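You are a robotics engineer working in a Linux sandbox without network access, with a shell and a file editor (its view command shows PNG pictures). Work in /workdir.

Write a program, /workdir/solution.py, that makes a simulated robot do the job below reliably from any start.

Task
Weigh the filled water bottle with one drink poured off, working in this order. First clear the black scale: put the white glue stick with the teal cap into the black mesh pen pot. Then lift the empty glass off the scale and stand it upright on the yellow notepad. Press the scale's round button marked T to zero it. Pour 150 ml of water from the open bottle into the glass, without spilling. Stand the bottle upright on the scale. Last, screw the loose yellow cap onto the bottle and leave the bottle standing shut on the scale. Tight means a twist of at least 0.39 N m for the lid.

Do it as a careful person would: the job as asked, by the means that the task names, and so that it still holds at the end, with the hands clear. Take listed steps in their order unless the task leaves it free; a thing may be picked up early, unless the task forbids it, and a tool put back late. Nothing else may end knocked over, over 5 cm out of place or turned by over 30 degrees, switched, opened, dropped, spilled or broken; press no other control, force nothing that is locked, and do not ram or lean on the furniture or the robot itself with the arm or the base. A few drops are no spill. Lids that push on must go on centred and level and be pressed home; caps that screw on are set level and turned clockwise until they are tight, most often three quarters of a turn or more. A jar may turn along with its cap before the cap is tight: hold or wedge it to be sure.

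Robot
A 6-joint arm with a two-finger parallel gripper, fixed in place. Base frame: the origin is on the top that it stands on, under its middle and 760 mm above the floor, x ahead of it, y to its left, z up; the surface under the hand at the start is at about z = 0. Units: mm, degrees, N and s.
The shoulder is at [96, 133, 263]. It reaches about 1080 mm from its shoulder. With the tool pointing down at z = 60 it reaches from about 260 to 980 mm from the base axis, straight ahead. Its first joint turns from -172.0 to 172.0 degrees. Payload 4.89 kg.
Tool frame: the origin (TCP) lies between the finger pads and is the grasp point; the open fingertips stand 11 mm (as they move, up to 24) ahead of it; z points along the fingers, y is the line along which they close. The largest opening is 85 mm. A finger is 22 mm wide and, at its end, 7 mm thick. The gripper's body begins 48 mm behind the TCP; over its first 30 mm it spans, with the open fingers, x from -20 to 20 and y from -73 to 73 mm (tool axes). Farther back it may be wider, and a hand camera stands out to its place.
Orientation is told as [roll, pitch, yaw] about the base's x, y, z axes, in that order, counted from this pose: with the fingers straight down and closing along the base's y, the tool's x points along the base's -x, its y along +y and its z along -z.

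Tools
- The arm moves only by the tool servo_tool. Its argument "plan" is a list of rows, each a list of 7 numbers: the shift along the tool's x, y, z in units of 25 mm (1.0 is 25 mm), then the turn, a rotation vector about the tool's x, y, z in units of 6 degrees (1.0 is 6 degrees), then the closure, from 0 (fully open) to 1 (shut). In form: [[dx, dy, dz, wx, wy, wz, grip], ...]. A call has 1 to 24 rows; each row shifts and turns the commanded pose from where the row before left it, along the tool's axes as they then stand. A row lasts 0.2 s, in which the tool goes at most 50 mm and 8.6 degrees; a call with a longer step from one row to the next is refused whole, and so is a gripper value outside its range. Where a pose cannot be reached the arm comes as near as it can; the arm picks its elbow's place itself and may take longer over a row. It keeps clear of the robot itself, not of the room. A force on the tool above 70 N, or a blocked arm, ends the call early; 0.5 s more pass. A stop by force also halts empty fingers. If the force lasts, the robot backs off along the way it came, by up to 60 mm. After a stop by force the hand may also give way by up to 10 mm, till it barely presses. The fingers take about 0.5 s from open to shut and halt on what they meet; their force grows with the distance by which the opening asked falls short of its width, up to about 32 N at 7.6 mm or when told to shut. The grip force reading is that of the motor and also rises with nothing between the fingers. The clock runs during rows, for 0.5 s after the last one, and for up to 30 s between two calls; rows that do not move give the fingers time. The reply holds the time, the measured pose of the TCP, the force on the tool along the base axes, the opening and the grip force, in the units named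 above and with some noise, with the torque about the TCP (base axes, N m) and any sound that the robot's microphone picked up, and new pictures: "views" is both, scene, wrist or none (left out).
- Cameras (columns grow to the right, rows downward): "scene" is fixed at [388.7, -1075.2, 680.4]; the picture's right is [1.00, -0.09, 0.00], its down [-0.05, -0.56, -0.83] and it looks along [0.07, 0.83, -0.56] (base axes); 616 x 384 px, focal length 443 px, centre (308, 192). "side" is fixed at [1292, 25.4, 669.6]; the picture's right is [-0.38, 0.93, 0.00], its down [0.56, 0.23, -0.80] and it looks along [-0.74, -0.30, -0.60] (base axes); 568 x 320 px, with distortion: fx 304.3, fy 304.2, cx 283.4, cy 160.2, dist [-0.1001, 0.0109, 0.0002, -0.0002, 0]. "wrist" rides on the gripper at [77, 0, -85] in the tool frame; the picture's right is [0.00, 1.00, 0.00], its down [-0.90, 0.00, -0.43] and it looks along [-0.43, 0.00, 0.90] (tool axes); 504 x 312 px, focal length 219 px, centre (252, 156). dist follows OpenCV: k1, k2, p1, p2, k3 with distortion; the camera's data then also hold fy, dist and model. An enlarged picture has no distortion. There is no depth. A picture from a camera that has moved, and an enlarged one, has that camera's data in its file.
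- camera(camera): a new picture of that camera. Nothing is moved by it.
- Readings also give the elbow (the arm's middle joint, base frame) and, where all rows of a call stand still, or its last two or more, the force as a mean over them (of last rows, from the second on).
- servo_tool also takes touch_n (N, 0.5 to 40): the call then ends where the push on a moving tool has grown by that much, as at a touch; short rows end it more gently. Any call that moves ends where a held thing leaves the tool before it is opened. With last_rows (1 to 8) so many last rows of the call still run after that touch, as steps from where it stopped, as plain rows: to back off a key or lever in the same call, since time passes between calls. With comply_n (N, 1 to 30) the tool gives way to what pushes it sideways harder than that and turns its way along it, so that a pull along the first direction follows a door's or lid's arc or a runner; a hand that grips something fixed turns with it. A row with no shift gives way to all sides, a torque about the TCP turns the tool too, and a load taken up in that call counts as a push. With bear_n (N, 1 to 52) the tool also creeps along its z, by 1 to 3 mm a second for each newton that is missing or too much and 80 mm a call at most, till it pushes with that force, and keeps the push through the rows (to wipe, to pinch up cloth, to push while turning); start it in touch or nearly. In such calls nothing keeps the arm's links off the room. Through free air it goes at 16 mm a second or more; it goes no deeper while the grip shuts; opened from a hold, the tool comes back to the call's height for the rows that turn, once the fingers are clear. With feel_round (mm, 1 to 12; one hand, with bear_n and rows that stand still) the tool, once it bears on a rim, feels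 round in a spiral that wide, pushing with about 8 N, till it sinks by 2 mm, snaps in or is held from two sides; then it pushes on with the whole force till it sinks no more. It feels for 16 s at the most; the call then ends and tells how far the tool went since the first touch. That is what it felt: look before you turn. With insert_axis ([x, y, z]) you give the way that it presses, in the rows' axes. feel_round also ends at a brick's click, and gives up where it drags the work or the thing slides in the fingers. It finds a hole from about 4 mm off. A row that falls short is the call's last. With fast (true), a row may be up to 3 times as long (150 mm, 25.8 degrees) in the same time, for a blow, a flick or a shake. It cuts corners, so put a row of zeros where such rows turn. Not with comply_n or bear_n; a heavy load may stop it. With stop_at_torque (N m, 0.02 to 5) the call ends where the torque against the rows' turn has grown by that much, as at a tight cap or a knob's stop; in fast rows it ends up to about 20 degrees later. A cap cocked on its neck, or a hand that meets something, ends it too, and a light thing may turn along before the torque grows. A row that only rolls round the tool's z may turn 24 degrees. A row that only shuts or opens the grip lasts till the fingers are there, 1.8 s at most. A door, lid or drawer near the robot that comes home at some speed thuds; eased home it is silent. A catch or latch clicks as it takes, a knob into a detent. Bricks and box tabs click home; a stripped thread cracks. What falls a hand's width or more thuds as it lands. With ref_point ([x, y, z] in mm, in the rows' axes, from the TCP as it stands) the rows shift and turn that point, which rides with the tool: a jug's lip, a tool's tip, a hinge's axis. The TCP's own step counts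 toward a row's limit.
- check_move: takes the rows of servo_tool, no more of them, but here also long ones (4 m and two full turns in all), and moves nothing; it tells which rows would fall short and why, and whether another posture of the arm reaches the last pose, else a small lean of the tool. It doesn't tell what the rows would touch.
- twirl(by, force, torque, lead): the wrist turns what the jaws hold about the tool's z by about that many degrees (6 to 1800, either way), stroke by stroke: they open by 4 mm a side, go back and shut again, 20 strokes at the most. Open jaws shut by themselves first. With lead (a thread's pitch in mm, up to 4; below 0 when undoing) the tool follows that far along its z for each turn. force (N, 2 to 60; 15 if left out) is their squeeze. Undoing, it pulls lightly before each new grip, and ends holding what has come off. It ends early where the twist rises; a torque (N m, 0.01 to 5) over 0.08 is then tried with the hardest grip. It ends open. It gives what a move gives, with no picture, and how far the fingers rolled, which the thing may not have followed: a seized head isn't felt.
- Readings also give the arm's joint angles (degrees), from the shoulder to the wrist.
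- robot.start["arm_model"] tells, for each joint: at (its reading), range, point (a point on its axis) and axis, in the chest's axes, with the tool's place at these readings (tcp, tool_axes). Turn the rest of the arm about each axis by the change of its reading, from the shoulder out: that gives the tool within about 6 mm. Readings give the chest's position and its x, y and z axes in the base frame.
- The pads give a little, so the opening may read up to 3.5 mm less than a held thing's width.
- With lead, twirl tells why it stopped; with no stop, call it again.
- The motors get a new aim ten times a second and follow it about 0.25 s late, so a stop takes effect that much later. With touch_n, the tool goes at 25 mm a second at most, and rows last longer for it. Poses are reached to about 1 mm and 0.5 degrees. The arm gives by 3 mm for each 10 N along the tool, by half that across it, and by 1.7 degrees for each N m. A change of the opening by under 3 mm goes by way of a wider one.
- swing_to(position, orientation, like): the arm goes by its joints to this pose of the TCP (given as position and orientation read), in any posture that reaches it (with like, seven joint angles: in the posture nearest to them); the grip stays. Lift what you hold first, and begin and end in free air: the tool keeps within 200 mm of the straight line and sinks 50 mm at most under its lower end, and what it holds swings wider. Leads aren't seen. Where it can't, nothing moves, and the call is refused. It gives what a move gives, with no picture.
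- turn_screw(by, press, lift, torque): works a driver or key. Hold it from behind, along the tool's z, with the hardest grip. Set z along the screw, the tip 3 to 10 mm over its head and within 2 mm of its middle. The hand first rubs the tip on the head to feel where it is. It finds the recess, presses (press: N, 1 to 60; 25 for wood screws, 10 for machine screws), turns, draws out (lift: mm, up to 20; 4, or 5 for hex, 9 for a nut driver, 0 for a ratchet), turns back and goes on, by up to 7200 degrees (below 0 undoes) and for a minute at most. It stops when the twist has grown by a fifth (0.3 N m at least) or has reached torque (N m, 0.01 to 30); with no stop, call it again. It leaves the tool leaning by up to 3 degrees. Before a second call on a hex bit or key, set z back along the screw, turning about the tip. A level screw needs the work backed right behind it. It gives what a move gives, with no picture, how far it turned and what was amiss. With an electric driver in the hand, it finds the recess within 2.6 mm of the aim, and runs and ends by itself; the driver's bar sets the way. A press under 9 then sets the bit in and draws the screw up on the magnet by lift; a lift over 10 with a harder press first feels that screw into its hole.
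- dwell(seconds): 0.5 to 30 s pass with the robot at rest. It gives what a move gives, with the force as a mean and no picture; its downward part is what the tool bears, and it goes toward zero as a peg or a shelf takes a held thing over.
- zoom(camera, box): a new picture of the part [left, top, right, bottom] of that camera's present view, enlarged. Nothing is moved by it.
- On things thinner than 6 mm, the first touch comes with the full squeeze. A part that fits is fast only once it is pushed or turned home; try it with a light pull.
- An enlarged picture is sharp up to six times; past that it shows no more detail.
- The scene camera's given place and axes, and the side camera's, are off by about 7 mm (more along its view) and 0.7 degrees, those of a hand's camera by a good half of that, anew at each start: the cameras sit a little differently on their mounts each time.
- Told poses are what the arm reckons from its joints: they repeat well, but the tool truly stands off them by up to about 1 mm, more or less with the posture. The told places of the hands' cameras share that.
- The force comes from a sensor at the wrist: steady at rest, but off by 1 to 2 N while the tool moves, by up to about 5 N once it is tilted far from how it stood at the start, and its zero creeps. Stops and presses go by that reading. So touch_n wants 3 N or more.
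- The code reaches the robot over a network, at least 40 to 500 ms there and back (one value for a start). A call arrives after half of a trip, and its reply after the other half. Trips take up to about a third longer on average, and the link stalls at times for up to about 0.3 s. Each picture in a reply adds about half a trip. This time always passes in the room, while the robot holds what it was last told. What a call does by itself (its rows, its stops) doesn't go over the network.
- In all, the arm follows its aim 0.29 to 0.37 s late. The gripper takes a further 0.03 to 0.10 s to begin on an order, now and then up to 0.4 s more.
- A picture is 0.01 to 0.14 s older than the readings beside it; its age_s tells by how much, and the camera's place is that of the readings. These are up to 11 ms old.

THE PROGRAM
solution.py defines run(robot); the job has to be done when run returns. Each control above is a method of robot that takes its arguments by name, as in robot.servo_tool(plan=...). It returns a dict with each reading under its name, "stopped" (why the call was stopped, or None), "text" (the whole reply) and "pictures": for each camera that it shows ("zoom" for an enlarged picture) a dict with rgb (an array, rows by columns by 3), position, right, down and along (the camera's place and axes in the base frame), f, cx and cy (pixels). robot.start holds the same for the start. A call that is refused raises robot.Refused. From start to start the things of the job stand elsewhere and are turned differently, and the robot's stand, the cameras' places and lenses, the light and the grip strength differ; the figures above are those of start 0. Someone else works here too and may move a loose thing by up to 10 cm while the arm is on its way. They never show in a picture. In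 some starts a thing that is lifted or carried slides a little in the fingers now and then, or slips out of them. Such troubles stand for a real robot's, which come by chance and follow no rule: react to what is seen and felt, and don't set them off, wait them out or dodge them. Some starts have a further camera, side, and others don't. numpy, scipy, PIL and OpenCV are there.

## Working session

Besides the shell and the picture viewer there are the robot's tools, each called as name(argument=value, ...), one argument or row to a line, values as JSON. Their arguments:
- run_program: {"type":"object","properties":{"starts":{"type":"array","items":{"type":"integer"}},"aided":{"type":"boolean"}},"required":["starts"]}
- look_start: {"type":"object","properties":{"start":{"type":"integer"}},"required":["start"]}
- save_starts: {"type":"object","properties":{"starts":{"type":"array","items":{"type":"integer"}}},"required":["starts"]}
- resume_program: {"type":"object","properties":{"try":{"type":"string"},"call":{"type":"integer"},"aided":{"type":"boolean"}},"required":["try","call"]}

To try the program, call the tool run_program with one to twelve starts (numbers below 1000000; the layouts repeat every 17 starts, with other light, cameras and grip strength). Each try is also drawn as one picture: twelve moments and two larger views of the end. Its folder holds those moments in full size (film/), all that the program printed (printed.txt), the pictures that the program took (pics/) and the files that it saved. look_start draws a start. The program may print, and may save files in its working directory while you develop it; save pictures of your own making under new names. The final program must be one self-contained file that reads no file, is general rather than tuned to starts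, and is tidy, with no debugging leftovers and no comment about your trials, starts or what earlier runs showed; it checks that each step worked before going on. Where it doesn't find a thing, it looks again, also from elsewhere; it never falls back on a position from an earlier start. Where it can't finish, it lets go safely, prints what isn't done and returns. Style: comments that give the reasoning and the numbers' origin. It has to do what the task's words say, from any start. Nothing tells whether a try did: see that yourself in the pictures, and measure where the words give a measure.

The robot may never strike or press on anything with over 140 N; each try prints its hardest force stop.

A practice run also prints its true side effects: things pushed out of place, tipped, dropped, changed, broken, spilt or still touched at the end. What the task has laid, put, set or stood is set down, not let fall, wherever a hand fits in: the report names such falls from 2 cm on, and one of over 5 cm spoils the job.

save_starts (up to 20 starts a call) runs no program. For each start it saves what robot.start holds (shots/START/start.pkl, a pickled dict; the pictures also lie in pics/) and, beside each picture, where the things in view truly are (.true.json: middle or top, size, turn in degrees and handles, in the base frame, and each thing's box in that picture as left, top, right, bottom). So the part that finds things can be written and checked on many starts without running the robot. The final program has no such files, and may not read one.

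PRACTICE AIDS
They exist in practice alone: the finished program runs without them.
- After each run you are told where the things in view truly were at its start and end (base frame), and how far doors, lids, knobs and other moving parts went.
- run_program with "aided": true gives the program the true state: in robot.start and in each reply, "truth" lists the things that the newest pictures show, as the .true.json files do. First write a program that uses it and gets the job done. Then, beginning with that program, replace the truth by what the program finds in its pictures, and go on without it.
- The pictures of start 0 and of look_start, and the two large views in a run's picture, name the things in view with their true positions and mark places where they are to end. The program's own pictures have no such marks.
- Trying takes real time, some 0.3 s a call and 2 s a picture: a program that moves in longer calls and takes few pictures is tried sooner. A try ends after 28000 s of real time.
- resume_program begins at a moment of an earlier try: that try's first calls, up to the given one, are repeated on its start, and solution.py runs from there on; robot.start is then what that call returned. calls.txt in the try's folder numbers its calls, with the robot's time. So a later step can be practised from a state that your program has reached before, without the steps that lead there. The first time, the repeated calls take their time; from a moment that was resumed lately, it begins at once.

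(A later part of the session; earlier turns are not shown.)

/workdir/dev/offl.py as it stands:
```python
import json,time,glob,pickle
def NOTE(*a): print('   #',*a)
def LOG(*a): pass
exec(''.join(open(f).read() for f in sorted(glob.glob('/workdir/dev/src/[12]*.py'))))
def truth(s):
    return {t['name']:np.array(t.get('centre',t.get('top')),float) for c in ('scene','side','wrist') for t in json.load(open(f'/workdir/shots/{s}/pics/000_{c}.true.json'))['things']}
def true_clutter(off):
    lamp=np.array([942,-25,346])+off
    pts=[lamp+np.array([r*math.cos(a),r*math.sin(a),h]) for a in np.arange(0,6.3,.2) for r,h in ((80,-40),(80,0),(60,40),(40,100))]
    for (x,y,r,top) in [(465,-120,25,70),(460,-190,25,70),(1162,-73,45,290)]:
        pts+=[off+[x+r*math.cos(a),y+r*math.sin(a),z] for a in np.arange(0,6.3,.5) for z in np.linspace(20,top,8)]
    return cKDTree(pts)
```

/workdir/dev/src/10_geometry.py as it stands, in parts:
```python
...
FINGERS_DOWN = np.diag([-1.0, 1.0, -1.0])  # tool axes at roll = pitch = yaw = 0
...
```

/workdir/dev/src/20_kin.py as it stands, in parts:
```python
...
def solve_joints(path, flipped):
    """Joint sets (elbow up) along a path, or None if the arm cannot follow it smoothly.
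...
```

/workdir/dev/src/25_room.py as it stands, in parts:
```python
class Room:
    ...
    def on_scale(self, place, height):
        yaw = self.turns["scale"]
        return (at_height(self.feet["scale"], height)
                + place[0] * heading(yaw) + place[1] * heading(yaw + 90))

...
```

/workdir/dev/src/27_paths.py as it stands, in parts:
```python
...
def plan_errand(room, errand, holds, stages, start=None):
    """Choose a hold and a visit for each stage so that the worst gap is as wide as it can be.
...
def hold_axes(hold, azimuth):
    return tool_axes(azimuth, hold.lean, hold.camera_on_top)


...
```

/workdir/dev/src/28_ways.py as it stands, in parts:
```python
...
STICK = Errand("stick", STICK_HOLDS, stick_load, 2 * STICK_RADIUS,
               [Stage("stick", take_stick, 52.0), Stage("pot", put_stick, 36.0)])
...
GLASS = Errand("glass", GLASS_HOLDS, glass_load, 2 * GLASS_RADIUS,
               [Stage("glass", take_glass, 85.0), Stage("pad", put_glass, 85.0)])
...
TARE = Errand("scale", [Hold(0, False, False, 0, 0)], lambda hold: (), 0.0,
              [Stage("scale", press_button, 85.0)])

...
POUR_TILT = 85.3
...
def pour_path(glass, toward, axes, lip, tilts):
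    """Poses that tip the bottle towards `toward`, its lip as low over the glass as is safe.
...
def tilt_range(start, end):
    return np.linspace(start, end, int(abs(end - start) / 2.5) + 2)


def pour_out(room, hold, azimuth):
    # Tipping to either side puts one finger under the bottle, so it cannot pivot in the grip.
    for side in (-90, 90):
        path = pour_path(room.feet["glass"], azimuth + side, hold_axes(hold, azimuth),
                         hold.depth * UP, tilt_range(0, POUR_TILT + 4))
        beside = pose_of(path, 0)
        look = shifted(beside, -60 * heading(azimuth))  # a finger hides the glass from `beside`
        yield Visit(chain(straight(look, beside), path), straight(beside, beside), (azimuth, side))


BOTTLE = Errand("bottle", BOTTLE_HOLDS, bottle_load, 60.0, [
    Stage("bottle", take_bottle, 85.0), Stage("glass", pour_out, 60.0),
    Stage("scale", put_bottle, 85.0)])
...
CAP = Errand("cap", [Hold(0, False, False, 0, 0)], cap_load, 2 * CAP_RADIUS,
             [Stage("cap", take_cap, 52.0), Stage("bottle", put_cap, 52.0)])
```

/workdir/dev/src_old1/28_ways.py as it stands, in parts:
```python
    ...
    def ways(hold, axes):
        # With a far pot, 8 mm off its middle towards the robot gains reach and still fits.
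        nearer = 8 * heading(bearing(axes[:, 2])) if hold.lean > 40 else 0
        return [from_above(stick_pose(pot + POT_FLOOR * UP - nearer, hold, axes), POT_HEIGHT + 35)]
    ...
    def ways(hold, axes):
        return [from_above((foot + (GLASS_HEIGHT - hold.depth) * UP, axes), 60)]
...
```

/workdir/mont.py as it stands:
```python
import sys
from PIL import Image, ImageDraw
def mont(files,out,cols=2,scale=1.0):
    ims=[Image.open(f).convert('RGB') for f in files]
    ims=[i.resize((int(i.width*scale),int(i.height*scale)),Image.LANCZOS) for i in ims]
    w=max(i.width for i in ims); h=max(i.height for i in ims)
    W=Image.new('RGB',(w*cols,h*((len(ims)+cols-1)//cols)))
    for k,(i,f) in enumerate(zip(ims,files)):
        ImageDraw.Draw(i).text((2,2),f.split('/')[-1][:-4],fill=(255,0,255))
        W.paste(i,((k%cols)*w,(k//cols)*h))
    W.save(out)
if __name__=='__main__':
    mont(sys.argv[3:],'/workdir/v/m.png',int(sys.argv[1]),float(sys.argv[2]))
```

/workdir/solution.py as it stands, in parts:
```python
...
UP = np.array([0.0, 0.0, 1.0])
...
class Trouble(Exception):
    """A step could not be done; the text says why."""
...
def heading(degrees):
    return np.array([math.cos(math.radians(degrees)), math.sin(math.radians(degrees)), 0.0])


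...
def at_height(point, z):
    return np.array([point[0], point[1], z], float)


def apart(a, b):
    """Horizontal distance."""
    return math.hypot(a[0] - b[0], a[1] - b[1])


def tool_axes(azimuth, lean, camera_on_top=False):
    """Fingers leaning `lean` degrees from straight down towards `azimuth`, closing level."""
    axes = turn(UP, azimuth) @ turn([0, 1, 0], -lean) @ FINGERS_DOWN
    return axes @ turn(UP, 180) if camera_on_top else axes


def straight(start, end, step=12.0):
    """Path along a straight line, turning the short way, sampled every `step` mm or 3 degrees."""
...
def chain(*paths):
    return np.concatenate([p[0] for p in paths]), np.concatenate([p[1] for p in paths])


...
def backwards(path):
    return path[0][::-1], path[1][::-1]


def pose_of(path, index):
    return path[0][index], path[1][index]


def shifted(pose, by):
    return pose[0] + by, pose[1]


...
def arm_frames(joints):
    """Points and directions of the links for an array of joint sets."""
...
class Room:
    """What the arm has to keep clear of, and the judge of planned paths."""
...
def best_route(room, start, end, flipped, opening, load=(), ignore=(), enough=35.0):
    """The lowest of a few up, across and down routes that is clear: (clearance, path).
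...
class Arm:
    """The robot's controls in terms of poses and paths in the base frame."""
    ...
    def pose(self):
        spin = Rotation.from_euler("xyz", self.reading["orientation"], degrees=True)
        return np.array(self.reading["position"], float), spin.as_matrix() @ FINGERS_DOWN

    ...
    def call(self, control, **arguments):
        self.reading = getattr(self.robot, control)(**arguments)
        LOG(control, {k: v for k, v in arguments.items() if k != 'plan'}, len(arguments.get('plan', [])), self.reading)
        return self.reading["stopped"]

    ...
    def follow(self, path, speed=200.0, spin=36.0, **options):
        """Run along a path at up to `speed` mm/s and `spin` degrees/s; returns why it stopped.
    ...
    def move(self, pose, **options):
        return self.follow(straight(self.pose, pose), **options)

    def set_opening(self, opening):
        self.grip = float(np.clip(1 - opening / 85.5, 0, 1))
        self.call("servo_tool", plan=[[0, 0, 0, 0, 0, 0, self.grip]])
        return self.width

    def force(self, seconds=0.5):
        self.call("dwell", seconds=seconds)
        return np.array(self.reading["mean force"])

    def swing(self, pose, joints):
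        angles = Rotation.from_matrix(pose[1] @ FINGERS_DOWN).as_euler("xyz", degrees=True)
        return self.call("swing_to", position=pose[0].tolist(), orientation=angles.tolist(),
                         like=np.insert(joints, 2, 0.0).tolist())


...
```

```bash
cd /workdir/dev/src
python3 - <<'EOF'
s=open('28_ways.py').read()
s=s.replace("yield Visit(chain(straight(look, beside), path), straight(beside, beside), (azimuth, side))","yield Visit(chain(straight(look, beside), path), straight(beside, look), (azimuth, side))")
s=s.replace('[Stage("scale", press_button, 85.0)])','[Stage("scale", press_button, 0.0)])')
open('28_ways.py','w').write(s)
EOF
cat > 50_job.py <<'EOF'
# --------------------------------------------------------------------------
# The job
# --------------------------------------------------------------------------

# Joint sets between which the wrist is flipped: high over the desk, with the hand level.
TURN_OVER = {False: np.array([-60.0, -5, 100, 0, 25, 0]), True: np.array([-60.0, -5, 100, 0, -25, 0])}


class Job:
    def __init__(self, robot):
        self.arm, self.room = Arm(robot), Room()
        self.eye = Eye(self.arm, self.room)
        self.errand = self.hold = None  # what is being carried, and how
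        self.visits = []                # the planned stops that are still to come

    # ---- getting about ----

    def drive(self, path, **options):
        stopped = self.arm.follow(path, **options)
        if stopped:
            raise Trouble(f"the arm was stopped: {stopped}")

    def travel(self, pose, flipped=False):
        """Go to a pose by a clear route, with or without a load."""
        arm = self.arm
        if flipped != arm.flipped:
            here, there = (arm_frames(TURN_OVER[f]) for f in (arm.flipped, flipped))
            self.travel((here["tcp"][0], here["axes"][0]), arm.flipped)
            arm.swing((there["tcp"][0], there["axes"][0]), TURN_OVER[flipped])
        load = self.errand.load(self.hold) if arm.holding else ()
        gap, path = best_route(self.room, arm.pose, pose, flipped, arm.width, load,
                               (self.errand.name,) if arm.holding else ())
        NOTE('route', round(gap, 1), 'top', None if path is None else round(path[0][:, 2].max()))
        if gap < 0:
            raise Trouble("there is no clear route for the arm")
        self.drive(path, speed=150 if arm.holding else 220, spin=25 if arm.holding else 38)

    def arrive(self, stage):
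        """Go to where the stage begins and look; returns its visit, aimed at what was seen."""
        errand, room = self.errand, self.room
        stages = errand.stages[errand.stages.index(stage):]
        for _ in range(5):
            if not self.visits:
                self.hold, self.visits = plan_errand(
                    room, errand, [self.hold] if self.arm.holding else errand.holds, stages,
                    self.arm.pose if self.arm.holding else None)
            key = self.visits[0].key
            if not self.arm.holding:
                self.arm.set_opening(stage.opening)
            self.travel(pose_of(self.visits[0].inward, 0), self.hold.flipped)
            if self.eye.check(stage.target) < 12:
                del self.visits[0]
                return next(visit for visit in stage.ways(room, self.hold, np.ravel(key)[0])
                            if visit.key == key)
            self.visits = []
        raise Trouble(f"the {stage.target} is not where it was seen")

    def close_in(self, path, margin, **options):
        """Follow a visit's path from where the hand is, up to `margin` mm before its end."""
        far = np.linalg.norm(path[0] - path[0][-1], axis=1)
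        last = int(np.argmax(far <= margin + 1e-6))
        end = path[0][-1] + (path[0][last - 1] - path[0][-1]) * margin / far[last - 1]
        self.drive(chain(straight(self.arm.pose, pose_of(path, 0)),
                         (path[0][:last], path[1][:last]), ([end], [path[1][-1]])), **options)

    def feel_down(self, pose, beyond=8.0, touch=3.5):
        """Go down to `pose` until something is touched; returns how far above it that was."""
        arm = self.arm
        for end, speed in ((shifted(pose, 8 * UP), 20), (shifted(pose, -beyond * UP), 8)):
            if arm.move(end, speed=speed, touch_n=touch):
                return arm.pose[0][2] - pose[0][2]
        return -math.inf

    # ---- taking and setting down ----

    def take(self, errand):
        arm = self.arm
        self.errand, self.visits = errand, []
        visit = self.arrive(errand.stages[0])
        grasp = pose_of(visit.inward, -1)
        self.close_in(visit.inward, 35, speed=100)
        self.eye.dev_look('near_' + errand.name, errand.name)
        if arm.move(grasp, speed=25, touch_n=5):
            arm.move(pose_of(visit.inward, 0), speed=80)
            raise Trouble(f"the fingers met something on their way to the {errand.name}")
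        arm.set_opening(0)
        if abs(arm.width - errand.width) > 4:
            arm.set_opening(errand.stages[0].opening)
            self.drive(backwards(visit.inward), speed=80)
            raise Trouble(f"the fingers did not meet the {errand.name}")
        arm.holding, self.grasp = True, arm.pose
        self.eye.dev_look('grip_' + errand.name, errand.name)
        self.drive(visit.outward, speed=50)
        arm.force()
        self.eye.dev_look('held_' + errand.name, errand.name)

    def set_down(self, stage):
        arm = self.arm
        visit = self.arrive(stage)
        down = pose_of(visit.inward, -1)
        self.close_in(visit.inward, 30, speed=80)
        self.eye.dev_look('over_' + stage.target, stage.target)
        height = self.feel_down(down)
        NOTE('touch', round(height, 1))
        arm.force()
        self.eye.dev_look('down_' + stage.target, stage.target)
        arm.set_opening(stage.opening)
        arm.holding = False
        self.drive(chain(straight(arm.pose, pose_of(visit.outward, 1)), (visit.outward[0][1:], visit.outward[1][1:])), speed=60)
        self.eye.dev_look('left_' + self.errand.name, self.errand.name)
        self.eye.check(self.errand.name)

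    # ---- the steps ----

    def stow_stick(self):
        self.take(STICK)
        self.set_down(STICK.stages[1])
        del self.room.feet["stick"]

    def move_glass(self):
        self.take(GLASS)
        self.set_down(GLASS.stages[1])

    def tare(self):
        self.errand, self.visits = TARE, []
        visit = self.arrive(TARE.stages[0])
        self.close_in(visit.inward, 15, speed=100)
        height = self.feel_down(pose_of(visit.inward, -1), beyond=5, touch=5)
        NOTE('touch', round(height, 1))
        self.arm.move(pose_of(visit.outward, -1), speed=80)
        self.eye.dev_look('tared', 'scale')

    def pour(self):
        arm = self.arm
        self.take(BOTTLE)
        visit = self.arrive(BOTTLE.stages[1])
        azimuth, side = visit.key
        upright, toward = hold_axes(self.hold, azimuth), azimuth + side

        def tip(start, end, spin):
            path = pour_path(self.room.feet["glass"], toward, upright, self.hold.depth * UP,
                             tilt_range(start, end))
            self.drive(chain(straight(arm.pose, pose_of(path, 0)), path) if start == 0 else path,
                       speed=80, spin=spin)

        def tilt():
            axis = arm.pose[1] @ upright.T @ UP
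            return math.degrees(math.atan2(axis @ heading(toward), axis[2]))

        tip(0, 70, 20)
        tip(70, POUR_TILT - 1, 3)
        for _ in range(4):
            arm.force(1)
            missing = POUR_TILT - tilt()
            if missing < 0.1:
                break
            tip(tilt(), tilt() + 0.7 * missing, 2)
        arm.force(8)
        NOTE('tilt', round(tilt(), 2))
        self.eye.dev_look('poured', 'glass')
        tip(tilt(), 0, 20)
        self.drive(visit.outward, speed=80)
        self.eye.dev_look('after_pour', 'glass')
        self.set_down(BOTTLE.stages[2])

    def screw_cap(self):
        arm = self.arm
        self.take(CAP)
        visit = self.arrive(CAP.stages[1])
        seat = pose_of(visit.inward, -1)
        self.close_in(visit.inward, 20, speed=60)
        self.eye.dev_look('over_neck', 'bottle')
        NOTE('touch', round(self.feel_down(seat), 1))
        for _ in range(3):
            arm.call("servo_tool", plan=[[0, 0, 0, 0, 0, 1, 1]] * 16, bear_n=10, stop_at_torque=0.3)
        arm.set_opening(52)
        arm.holding = False
        top = (at_height(arm.pose[0], 258.5), arm.pose[1])
        arm.move(shifted(top, 10 * UP), speed=50)
        arm.set_opening(21)
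        arm.call("servo_tool", plan=[[0, 0, 0, 0, 0, -3, arm.grip]] * 8)
        NOTE('touch', round(self.feel_down((top[0], arm.pose[1])), 1))
        self.eye.dev_look('on_cap', 'cap')
        still = [0, 0, 0, 0, 0, 0, arm.grip]
        arm.call("servo_tool", plan=[still] * 14, bear_n=52)
        arm.call("servo_tool", plan=[[0, 0, 0.04, 0, 0, 0, arm.grip]] * 4)
        arm.force()
        arm.call("servo_tool", plan=[[0, 0, 0, 0, 0, 0.4, arm.grip]] * 16, stop_at_torque=0.46)
        arm.move(shifted(arm.pose, 80 * UP), speed=50)
        self.eye.dev_look('shut', 'cap')


def run(robot):
    job = Job(robot)
    try:
        job.eye.survey(job)
        for step in (job.stow_stick, job.move_glass, job.tare, job.pour, job.screw_cap):
            NOTE('STEP', step.__name__)
            step()
        job.eye.dev_end()
    except Trouble as trouble:
        print("Not done:", trouble)
        job.eye.dev_end()
    finally:
        dev_save()
EOF
cd ..
cat > devlog.py <<'EOF'
import pickle as _pickle
_logf = open('log.txt', 'w')
TRUTH = {}
SHOTS = []
_count = [0]
_NAMES = dict(stick='glue stick', pot='empty pen pot', glass='tumbler', pad='small notepad', bottle='water bottle', cap='lid', scale='kitchen scale')
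def _truth(r):
    for t in r.get('truth') or []:
        old = TRUTH.get(t['name'])
        if old and 'centre' in t and t['name'] in _NAMES.values() and (np.abs(np.array(old['centre']) - t['centre']).max() > 2.5 or abs(old.get('tilt', 0) - t.get('tilt', 0)) > 2):
            print('#   moved', t['name'], old['centre'], '->', t['centre'], 'tilt', t.get('tilt'), 'yaw', t.get('yaw'), file=_logf, flush=True)
        TRUTH[t['name']] = t
def LOG(control, args, n, r):
    extra = [l[:150] for l in r['text'].split('\n') if l.split(':')[0] not in ('time_s','position','orientation','ft_force','moment','width','grip_force','joint angles','elbow','chest position','chest axes','mean force',"joints allow a turn about the tool's z of", 'hardest press of base, trunk or arm so far', 'stops so far')]
    _count[0] += 1
    j = lambda v: ','.join('%g' % x for x in v) if v is not None else ''
    print(_count[0], r.get('time_s'), {'servo_tool': 'sv', 'dwell': 'dw'}.get(control, control), ' '.join('%s=%s' % kv for kv in args.items() if kv[0] not in ('seconds', 'position', 'orientation', 'like', 'ref_point', 'insert_axis')), n or '', 'p', j(r.get('position')), 'o', j(r.get('orientation')), 'F', j(r.get('mean force', r.get('ft_force'))), 'M', j(r.get('moment')), 'w', r.get('width'), r.get('grip_force'), *(['|'] + extra if extra else []), file=_logf, flush=True)
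    _truth(r)
def NOTE(*a):
    print('#', *[np.round(x, 1).tolist() if isinstance(x, np.ndarray) else x for x in a], file=_logf, flush=True)
def SHOT(arm, r, cam, tag):
    _count[0] += 1
    _truth(r)
    pic = dict(r['pictures'].get('zoom') or r['pictures'][cam]); pic['rgb'] = None
    SHOTS.append(dict(call=_count[0], pic=pic, pose=arm.pose, width=arm.width, tag=tag, cam=cam, zoom='zoom' in r['pictures'], truth=dict(TRUTH), seen=[t['name'] for t in r.get('truth') or []]))
    print(_count[0], 'picture', cam, tag, file=_logf, flush=True)
def dev_project(pic, P):
    d = np.asarray(P, float) - pic['position']; z = d @ pic['along']
    return np.array([pic['cx'] + pic['f'] * (d @ pic['right']) / z, pic['cy'] + pic['f'] * (d @ pic['down']) / z])
def dev_save(): _pickle.dump(SHOTS, open('shots.pkl', 'wb'))
def TP(name): return np.array(TRUTH[name].get('centre', TRUTH[name].get('top')), float)
EOF
cat > eye_truth.py <<'EOF'
class Eye:
    def __init__(self, arm, room):
        self.arm, self.room = arm, room
        _truth(arm.robot.start)
    def shot(self, tag, cam='wrist', box=None):
        r = self.arm.robot.camera(camera=cam) if box is None else self.arm.robot.zoom(camera=cam, box=[float(b) for b in box])
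        SHOT(self.arm, r, cam, tag)
        return r['pictures'].get('zoom') or r['pictures'][cam]
    def zoom_at(self, tag, cam, ref, P, half):
        c = dev_project(ref, P); h = half * ref['f'] / np.linalg.norm(np.asarray(P) - ref['position'])
        H, W = ref['rgb'].shape[:2]
        h = min(h, H / 2); w = h * W / H
        c = np.clip(c, [w, h], [W - w, H - h])
        return self.shot(tag, cam, [max(0, c[0] - w), max(0, c[1] - h), min(W, c[0] + w), min(H, c[1] + h)])
    def true_foot(self, name):
        t = TRUTH[_NAMES[name]]
        return at_height(t['centre'], t['foot_top_z'][0])
    def survey(self, job):
        arm, room = self.arm, self.room
        off = TP('kitchen scale pan') - [650, -347, 18]
        lamp = np.array([942, -25, 346]) + off
        pts = [lamp + np.array([r * math.cos(a), r * math.sin(a), h]) for a in np.arange(0, 6.3, .2) for r, h in ((80, -40), (80, 0), (60, 40), (40, 100))]
        for (x, y, r, top) in [(465, -120, 25, 70), (460, -190, 25, 70), (1162, -73, 45, 290)]:
            pts += [off + [x + r * math.cos(a), y + r * math.sin(a), z] for a in np.arange(0, 6.3, .5) for z in np.linspace(20, top, 8)]
        room.clutter = cKDTree(pts)
        def station(cam, azimuth, lean, tag, tiles):
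            axes = tool_axes(azimuth, lean)
            job.travel((np.array(cam, float) - axes @ [77, 0, -85], axes))
            self.shot(tag)
            for box in tiles: self.shot(tag + 'z', box=box)
        for y in (70, 0, -70): station((400, y, 520), -5, 50, 'out', [(94, 0, 409, 195)])
        for x in (800, 690, 580, 470, 360, 250): station((x, -170, 505), -90, 0, 'rowA', [(0, 0, 315, 195), (189, 0, 504, 195)])
        for x in (340, 560, 780): station((x, -420, 505), 90, 0, 'rowB', [(0, 0, 315, 195), (189, 0, 504, 195)])
        for s in (70, 0, -70): station(np.array([700, -420, 520]) + s * heading(-35), 55, 50, 'outB', [(94, 0, 409, 195)])
        self.shot('scene', 'scene')
        for name in _NAMES:
            if _NAMES[name] in TRUTH: room.feet[name] = self.true_foot(name)
            else: NOTE('no truth', name); room.feet[name] = off + dict(cap=[280, -340, 0], scale=[650, -365, 0])[name]
        room.turns['scale'] = 0.0
    def dev_look(self, tag, name, zoom=False):
        pic = self.shot(tag)
        if zoom:
            h = dict(stick=(90, 45), pot=(60, 75), glass=(70, 70), pad=(8, 100), bottle=(200, 40), cap=(8, 40), scale=(18, 140))[name]
            self.zoom_at(tag + 'z', 'wrist', pic, self.room.feet[name] + h[0] * UP, h[1])
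        t = TRUTH.get(_NAMES[name])
        if t and 'centre' in t: NOTE('   ', name, 'in tool', self.arm.pose[1].T @ (TP(_NAMES[name]) - self.arm.pose[0]), 'tilt', t.get('tilt'), 'yaw', t.get('yaw'), '' if _NAMES[name] in SHOTS[-1]['seen'] else 'STALE')
    def check(self, name):
        self.dev_look('look_' + name, name, zoom=True)
        if _NAMES[name] not in SHOTS[-1]['seen'] + SHOTS[-2]['seen']: self.shot('scene', 'scene')
        if _NAMES[name] not in TRUTH: return 0
        old = self.room.feet[name]; self.room.feet[name] = self.true_foot(name)
        for other in self.room.feet:
            if other != name and _NAMES[other] in SHOTS[-1]['seen'] + SHOTS[-2]['seen'] and not (self.arm.holding and np.linalg.norm(TP(_NAMES[other]) - self.arm.pose[0]) < 60):
                self.room.feet[other] = self.true_foot(other)
        return apart(old, self.room.feet[name])
    def dev_end(self):
        self.arm.force(3)
        ref = self.shot('scene', 'scene')
        self.zoom_at('display', 'scene', ref, self.room.on_scale(DISPLAY, 18), 45)
        NOTE('END', {k: (TRUTH[v].get('centre'), TRUTH[v].get('yaw'), TRUTH[v].get('tilt')) for k, v in _NAMES.items() if v in TRUTH})


EOF
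cat > build.sh <<'EOF'
#!/bin/bash
# usage: build.sh aided|dev
cd /workdir/dev
if [ "$1" = aided ]; then cat src/[123]*.py devlog.py eye_truth.py src/5*.py > ../solution.py
else cat src/[123]*.py devlog.py src/[45]*.py > ../solution.py; fi
python3 -m py_compile ../solution.py && wc -l ../solution.py; rm -rf ../__pycache__
EOF
chmod +x build.sh; ./build.sh aided
```

```text
960 ../solution.py
```

run_program(
  starts=[0,1],
  aided=true,
)

```text
start 0: the program crashed; ended at 8 s after 6 calls; force stops 0; side effects: none; picture: runs/011_start0/film.png
truly, at the start (base frame, mm): glue stick middle [608.0, -277.0, 67.0], turned 17.0 degrees; empty pen pot middle [916.0, -439.0, 49.0], turned -174.0 degrees; tumbler middle [679.0, -415.0, 64.0], turned -112.0 degrees; small notepad middle [880.0, -228.0, 4.0], turned 179.0 degrees; kitchen scale tare button middle [705.0, -451.0, 19.0], slid to -0.0 (shut 0.0, open 2.0); water bottle middle [192.0, -394.0, 107.0], turned 92.0 degrees; kitchen scale pan top [650.0, -347.0, 18.0], turned 0.0 degrees; purple flower stamp middle [421.0, -8.0, 26.0], turned 75.0 degrees; blue moon stamp middle [369.0, 8.0, 26.0], turned 50.0 degrees; orange sun stamp middle [317.0, -8.0, 26.0], turned 25.0 degrees; thank you stamp middle [465.0, -120.0, 35.0], turned -27.0 degrees; stamp tray middle [370.0, 0.0, 9.0], turned 0.0 degrees; yellow star stamp middle [265.0, 8.0, 26.0], turned 0.0 degrees
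truly, at the end (base frame, mm): glue stick middle [608.0, -277.0, 67.0], turned 17.0 degrees; empty pen pot middle [916.0, -439.0, 49.0], turned -174.0 degrees; tumbler middle [679.0, -415.0, 64.0], turned -112.0 degrees; small notepad middle [880.0, -228.0, 4.0], turned 179.0 degrees; kitchen scale tare button middle [705.0, -451.0, 19.0], slid to -0.0 (shut 0.0, open 2.0); water bottle middle [192.0, -394.0, 107.0], turned 92.0 degrees; kitchen scale pan top [650.0, -347.0, 18.0], turned 0.0 degrees
truly, parts that move: kitchen scale tare button slides from 0 (shut) to 2 (open) mm: -0 at the start, -0 to -0 on the way, -0 at the end
Not done: the arm was stopped: stopped in row 3: the arm was blocked (upper arm on something outside); the commanded pose is now the measured one
Traceback (most recent call last):
  File "solution.py", line 951, in run
    job.eye.survey(job)
    ~~~~~~~~~~~~~~^^^^^
  File "solution.py", line 724, in survey
    for y in (70, 0, -70): station((400, y, 520), -5, 50, 'out', [(94, 0, 409, 195)])
                           ~~~~~~~^^^^^^^^^^^^^^^^^^^^^^^^^^^^^^^^^^^^^^^^^^^^^^^^^^^
  File "solution.py", line 721, in station
    job.travel((np.array(cam, float) - axes @ [77, 0, -85], axes))
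    ~~~~~~~~~~^^^^^^^^^^^^^^^^^^^^^^^^^^^^^^^^^^^^^^^^^^^^^^^^^^^^
  File "solution.py", line 791, in travel
    self.drive(path, speed=150 if arm.holding else 220, spin=25 if arm.holding else 38)
    ~~~~~~~~~~^^^^^^^^^^^^^^^^^^^^^^^^^^^^^^^^^^^^^^^^^^^^^^^^^^^^^^^^^^^^^^^^^^^^^^^^^
  File "solution.py", line 776, in drive
    raise Trouble(f"the arm was stopped: {stopped}")
<run_path>.Trouble: the arm was stopped: stopped in row 3: the arm was blocked (upper arm on something outside); the commanded pose is now the measured one

During handling of the above exception, another exception occurred:

Traceback (most recent call last):
  File "solution.py", line 958, in run
    job.eye.dev_end()
    ~~~~~~~~~~~~~~~^^
  File "solution.py", line 752, in dev_end
    self.zoom_at('display', 'scene', ref, self.room.on_scale(DISPLAY, 18), 45)
                                          ~~~~~~~~~~~~~~~~~~^^^^^^^^^^^^^
  File "solution.py", line 219, in on_scale
    yaw = self.turns["scale"]
          ~~~~~~~~~~^^^^^^^^^
KeyError: 'scale'

start 1: the program crashed; ended at 8 s after 3 calls; force stops 0; side effects: none; picture: runs/011_start1/film.png
truly, at the start (base frame, mm): glue stick middle [582.0, -413.0, 67.0], turned -108.0 degrees; empty pen pot middle [949.0, -427.0, 49.0], turned 53.0 degrees; tumbler middle [613.0, -329.0, 64.0], turned -73.0 degrees; small notepad middle [875.0, -135.0, 4.0], turned 3.0 degrees; kitchen scale tare button middle [705.0, -451.0, 19.0], slid to -0.0 (shut 0.0, open 2.0); water bottle middle [314.0, -426.0, 107.0], turned 149.0 degrees; kitchen scale pan top [650.0, -347.0, 18.0], turned 0.0 degrees; lid middle [280.0, -340.0, 7.0], turned 0.0 degrees
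truly, at the end (base frame, mm): glue stick middle [582.0, -413.0, 67.0], turned -108.0 degrees; empty pen pot middle [949.0, -427.0, 49.0], turned 53.0 degrees; tumbler middle [613.0, -329.0, 64.0], turned -73.0 degrees; small notepad middle [875.0, -135.0, 4.0], turned 3.0 degrees; kitchen scale tare button middle [705.0, -451.0, 19.0], slid to -0.0 (shut 0.0, open 2.0); water bottle middle [314.0, -426.0, 107.0], turned 149.0 degrees; kitchen scale pan top [650.0, -347.0, 18.0], turned 0.0 degrees
truly, parts that move: kitchen scale tare button slides from 0 (shut) to 2 (open) mm: -0 at the start, -0 to -0 on the way, -0 at the end
Not done: the arm was stopped: stopped in row 18: the arm was blocked; the commanded pose is now the measured one
Traceback (most recent call last):
  File "solution.py", line 951, in run
    job.eye.survey(job)
    ~~~~~~~~~~~~~~^^^^^
  File "solution.py", line 724, in survey
    for y in (70, 0, -70): station((400, y, 520), -5, 50, 'out', [(94, 0, 409, 195)])
                           ~~~~~~~^^^^^^^^^^^^^^^^^^^^^^^^^^^^^^^^^^^^^^^^^^^^^^^^^^^
  File "solution.py", line 721, in station
    job.travel((np.array(cam, float) - axes @ [77, 0, -85], axes))
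    ~~~~~~~~~~^^^^^^^^^^^^^^^^^^^^^^^^^^^^^^^^^^^^^^^^^^^^^^^^^^^^
  File "solution.py", line 791, in travel
    self.drive(path, speed=150 if arm.holding else 220, spin=25 if arm.holding else 38)
    ~~~~~~~~~~^^^^^^^^^^^^^^^^^^^^^^^^^^^^^^^^^^^^^^^^^^^^^^^^^^^^^^^^^^^^^^^^^^^^^^^^^
  File "solution.py", line 776, in drive
    raise Trouble(f"the arm was stopped: {stopped}")
<run_path>.Trouble: the arm was stopped: stopped in row 18: the arm was blocked; the commanded pose is now the measured one

During handling of the above exception, another exception occurred:

Traceback (most recent call last):
  File "solution.py", line 958, in run
    job.eye.dev_end()
    ~~~~~~~~~~~~~~~^^
  File "solution.py", line 752, in dev_end
    self.zoom_at('display', 'scene', ref, self.room.on_scale(DISPLAY, 18), 45)
                                          ~~~~~~~~~~~~~~~~~~^^^^^^^^^^^^^
  File "solution.py", line 219, in on_scale
    yaw = self.turns["scale"]
          ~~~~~~~~~~^^^^^^^^^
KeyError: 'scale'
```

```bash
cd /workdir; cut -c1-250 runs/011_start0/log.txt; cut -c1-250 runs/011_start1/log.txt; cat runs/011_start1/calls.txt | cut -c1-200; python3 -c "
import pickle
s=pickle.load(open('shots/1/start.pkl','rb')); print(s['position'],s['joint angles'],s['elbow'])
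s=pickle.load(open('shots/0/start.pkl','rb')); print(s['position'],s['joint angles'],s['elbow'])"
```

```text
# route 75.2 top 524
1 2.6 sv  10 p 513.4,60.1,524.5 o 0.2,-50.1,-5.1 F 2.4,-2.2,0.9 M 0.23,0.34,0.21 w 85.1 0.1
2 picture wrist out
3 picture wrist outz
# route 88.9 top 524
4 4.3 sv  5 p 514.5,49.3,523.7 o 0.4,-50.1,-5 F 2.4,-1.9,1 M 0.21,0.35,0.16 w 85.1 0.0 | the upper arm leant on something, up to 75 N stopped in row 3: the arm was blocked (upper arm on something outside); the commanded pose is now the measured one
5 7.8 dw   p 514.5,49.4,523.8 o 0.3,-50.2,-5 F 2.43,-2.21,1.17 M 0.24,0.37,0.19 w 85.1 0.0 | the upper arm leant on something, up to 41 N
6 picture scene scene
# route 52.9 top 524
1 4.1 sv  20 p 551.5,-62.1,498.5 o -11.6,-39.1,-0.5 F 0.2,-0.6,0.1 M 0.1,0.05,0.01 w 85.2 0.2 | the upper arm leant on something, up to 52 N stopped in row 18: the arm was blocked; the commanded pose is now the measured one
2 7.9 dw   p 551.6,-61.7,498.1 o -11.7,-39.1,-0.5 F -0.09,-0.63,0.04 M 0.07,0.03,0.03 w 85.2 0.1 | the upper arm leant on something, up to 31 N
3 picture scene scene
1 4.1 s servo_tool
2 7.9 s dwell
3 8.2 s camera
[305.9, -558.7, 344.2] [-78.9, 15.4, 0.0, 87.3, 102.7, 90.0, -78.9] [88.9, -110.0, 673.2]
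[458.3, 31.3, 422.9] [-15.0, -15.8, 0.0, 106.8, 91.1, 90.1, -15.0] [-50.0, 37.1, 672.1]
```

View /workdir/runs/011_start0/film.png

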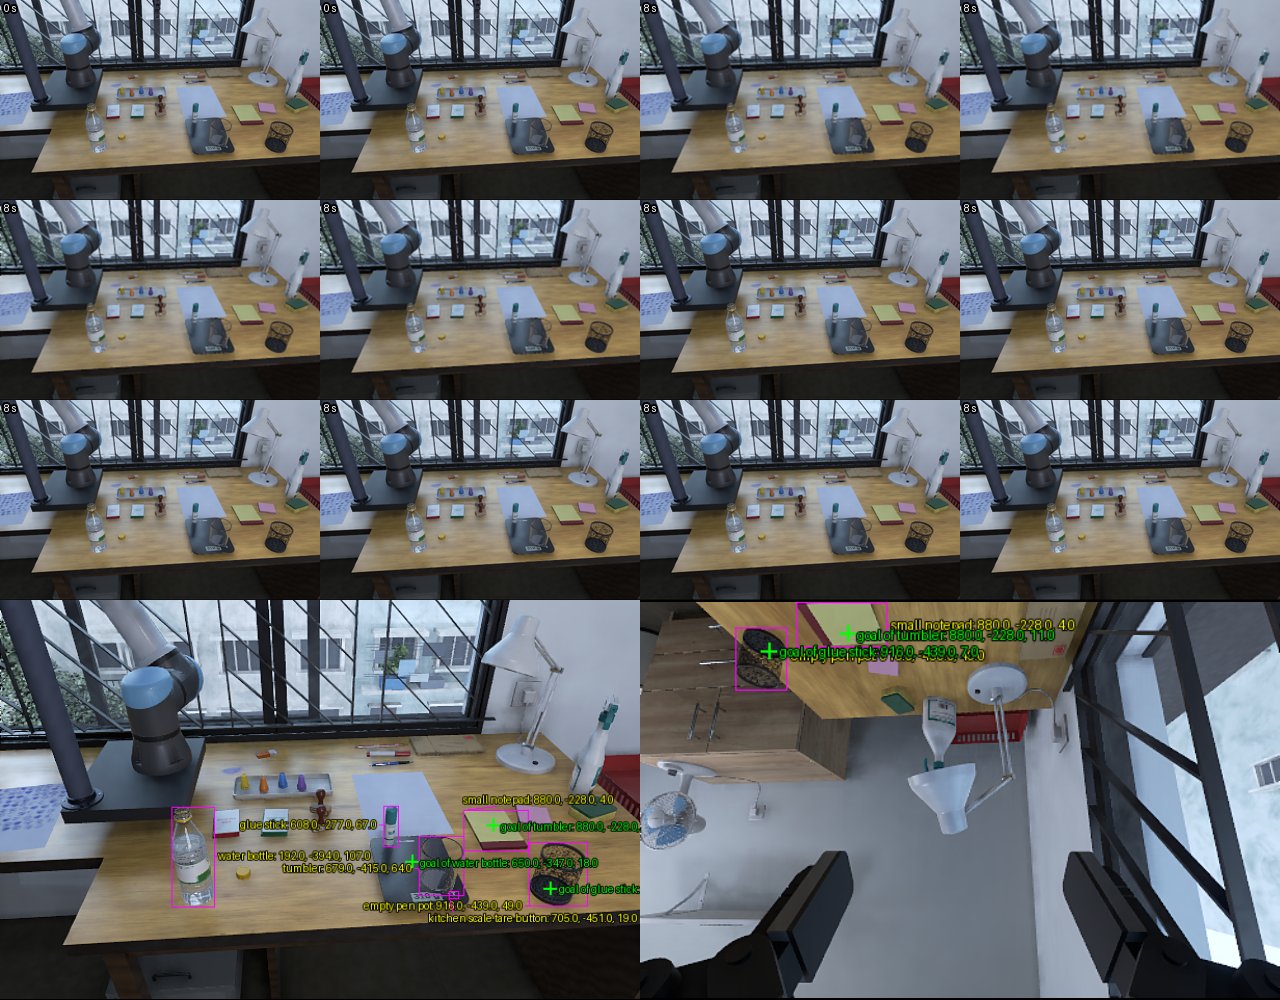

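```bash
cd /workdir/dev; cat > t5.py <<'EOF'
exec(open('offl.py').read())
def P(p,o): return np.array(p,float), Rotation.from_euler('xyz',o,degrees=True).as_matrix()@FINGERS_DOWN
for s,p,o in ((0,[513.4,60.1,524.5],[0.2,-50.1,-5.1]),(0,[514.5,49.3,523.7],[.4,-50.1,-5]),(1,[551.5,-62.1,498.5],[-11.6,-39.1,-0.5])):
    q=solve_joints(P(p,o),False); f=arm_frames(q); print(s,q.round(1),'elbow',f['elbow'].round(), 'upper end',(f['elbow']+138*f['left']).round(), truth(s)['kitchen scale pan']-[650,-347,18])
for s in range(17):
    st=pickle.load(open(f'/workdir/shots/{s}/start.pkl','rb')); q=np.delete(st['joint angles'],2); f=arm_frames(q)
    print(s,st['position'],q,(f['elbow']+138*f['left']).round(),truth(s)['kitchen scale pan']-[650,-347,18], [(c,np.round(v['position'])) for c,v in st['pictures'].items() if c=='scene'])
EOF
python3 t5.py; cd ..; python3 mont.py 3 1 shots/1/pics/000_scene.png shots/2/pics/000_scene.png shots/3/pics/000_scene.png shots/4/pics/000_scene.png shots/5/pics/000_scene.png start0/pics/000_side.png
```

```text
0 [[-13.  -29.7 123.9 144.   83.8  -5.1]] elbow [[-146.   47.  632.]] upper end [[-115.  182.  632.]] [0. 0. 0.]
0 [[-15.6 -30.2 124.2 143.6  81.5  -6.9]] elbow [[-146.   58.  630.]] upper end [[-109.  190.  630.]] [0. 0. 0.]
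1 [[-25.1 -20.7 117.  136.6  85.8 -18.9]] elbow [[-76.  64. 660.]] upper end [[-18. 189. 660.]] [0. 0. 0.]
0 [458.3, 31.3, 422.9] [-15.  -15.8 106.8  91.1  90.1 -15. ] [[-16. 163. 672.]] [0. 0. 0.] [('scene', array([  389., -1075.,   680.]))]
1 [305.9, -558.7, 344.2] [-78.9  15.4  87.3 102.7  90.  -78.9] [[217. -84. 673.]] [0. 0. 0.] [('scene', array([1247., -133.,  785.]))]
2 [493.5, -235.7, 377.5] [-44.2  -1.5 101.5 100.1  90.1 -44.3] [[148. 107. 688.]] [-50.   0.   0.] [('scene', array([ 224., -648.,  745.]))]
3 [284.7, -481.0, 439.7] [-79.6   3.   87.8  90.7  90.1 -79.5] [[200.   3. 687.]] [0. 0. 0.] [('scene', array([  365., -1037.,   851.]))]
4 [588.8, 53.2, 416.6] [-8.8  3.2 91.  94.2 90.  -8.8] [[105. 133. 687.]] [ 0. 50.  0.] [('scene', array([-790., -857., 1248.]))]
5 [491.0, 17.7, 448.1] [-15.8 -11.1  99.6  88.5  90.  -15.8] [[ 19. 155. 680.]] [-50.  50.   0.] [('scene', array([ 117., -822.,  887.]))]
6 [530.5, -131.7, 379.4] [-31.6  -2.2 102.   99.7  90.  -31.6] [[118. 126. 688.]] [0. 0. 0.] [('scene', array([1257., -519.,  708.]))]
7 [253.2, -536.7, 423.7] [-83.8   8.5  84.1  92.6  90.  -83.8] [[204. -48. 683.]] [0. 0. 0.] [('scene', array([ 787., -792.,  997.]))]
8 [375.5, -319.6, 396.6] [-62.7  -8.2 104.8  96.6  90.  -62.7] [[155. 117. 684.]] [0. 0. 0.] [('scene', array([ 934., -976.,  860.]))]
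9 [472.0, -42.3, 392.1] [-24.8 -13.4 109.6  96.3  90.  -24.7] [[ 28. 167. 676.]] [-50.  50.   0.] [('scene', array([ 224., -646.,  746.]))]
10 [395.5, -334.9, 449.8] [-61.4  -5.1  94.3  89.2  90.  -61.3] [[163.  99. 686.]] [-50.  50.   0.] [('scene', array([-151., -742.,  777.]))]
11 [153.1, -487.8, 367.1] [-94.8  -0.8 102.4 101.7  90.  -94.8] [[198.  -6. 688.]] [0. 0. 0.] [('scene', array([1116., -344.,  904.]))]
12 [195.7, -429.5, 382.8] [-89.8  -7.8 106.5  98.8  90.  -89.9] [[198.  58. 684.]] [0. 0. 0.] [('scene', array([ 760., -847.,  922.]))]
13 [565.6, -299.6, 383.9] [-43.8  11.3  86.5  97.9  90.  -43.8] [[216.  42. 680.]] [0. 0. 0.] [('scene', array([ 329., -850.,  905.]))]
14 [368.7, -352.4, 367.0] [-65.4  -4.8 106.2 101.5  90.  -65.4] [[171.  90. 687.]] [-50.  50.   0.] [('scene', array([ 223., -646.,  586.]))]
15 [339.0, -400.1, 345.4] [-71.1  -1.3 106.2 104.8  90.  -71. ] [[187.  54. 688.]] [0. 0. 0.] [('scene', array([  90., -735.,  906.]))]
16 [587.4, -194.2, 373.6] [-34.    8.1  91.8  99.9  90.  -34. ] [[187.  81. 684.]] [-50.   0.   0.] [('scene', array([1150., -812., 1151.]))]
```

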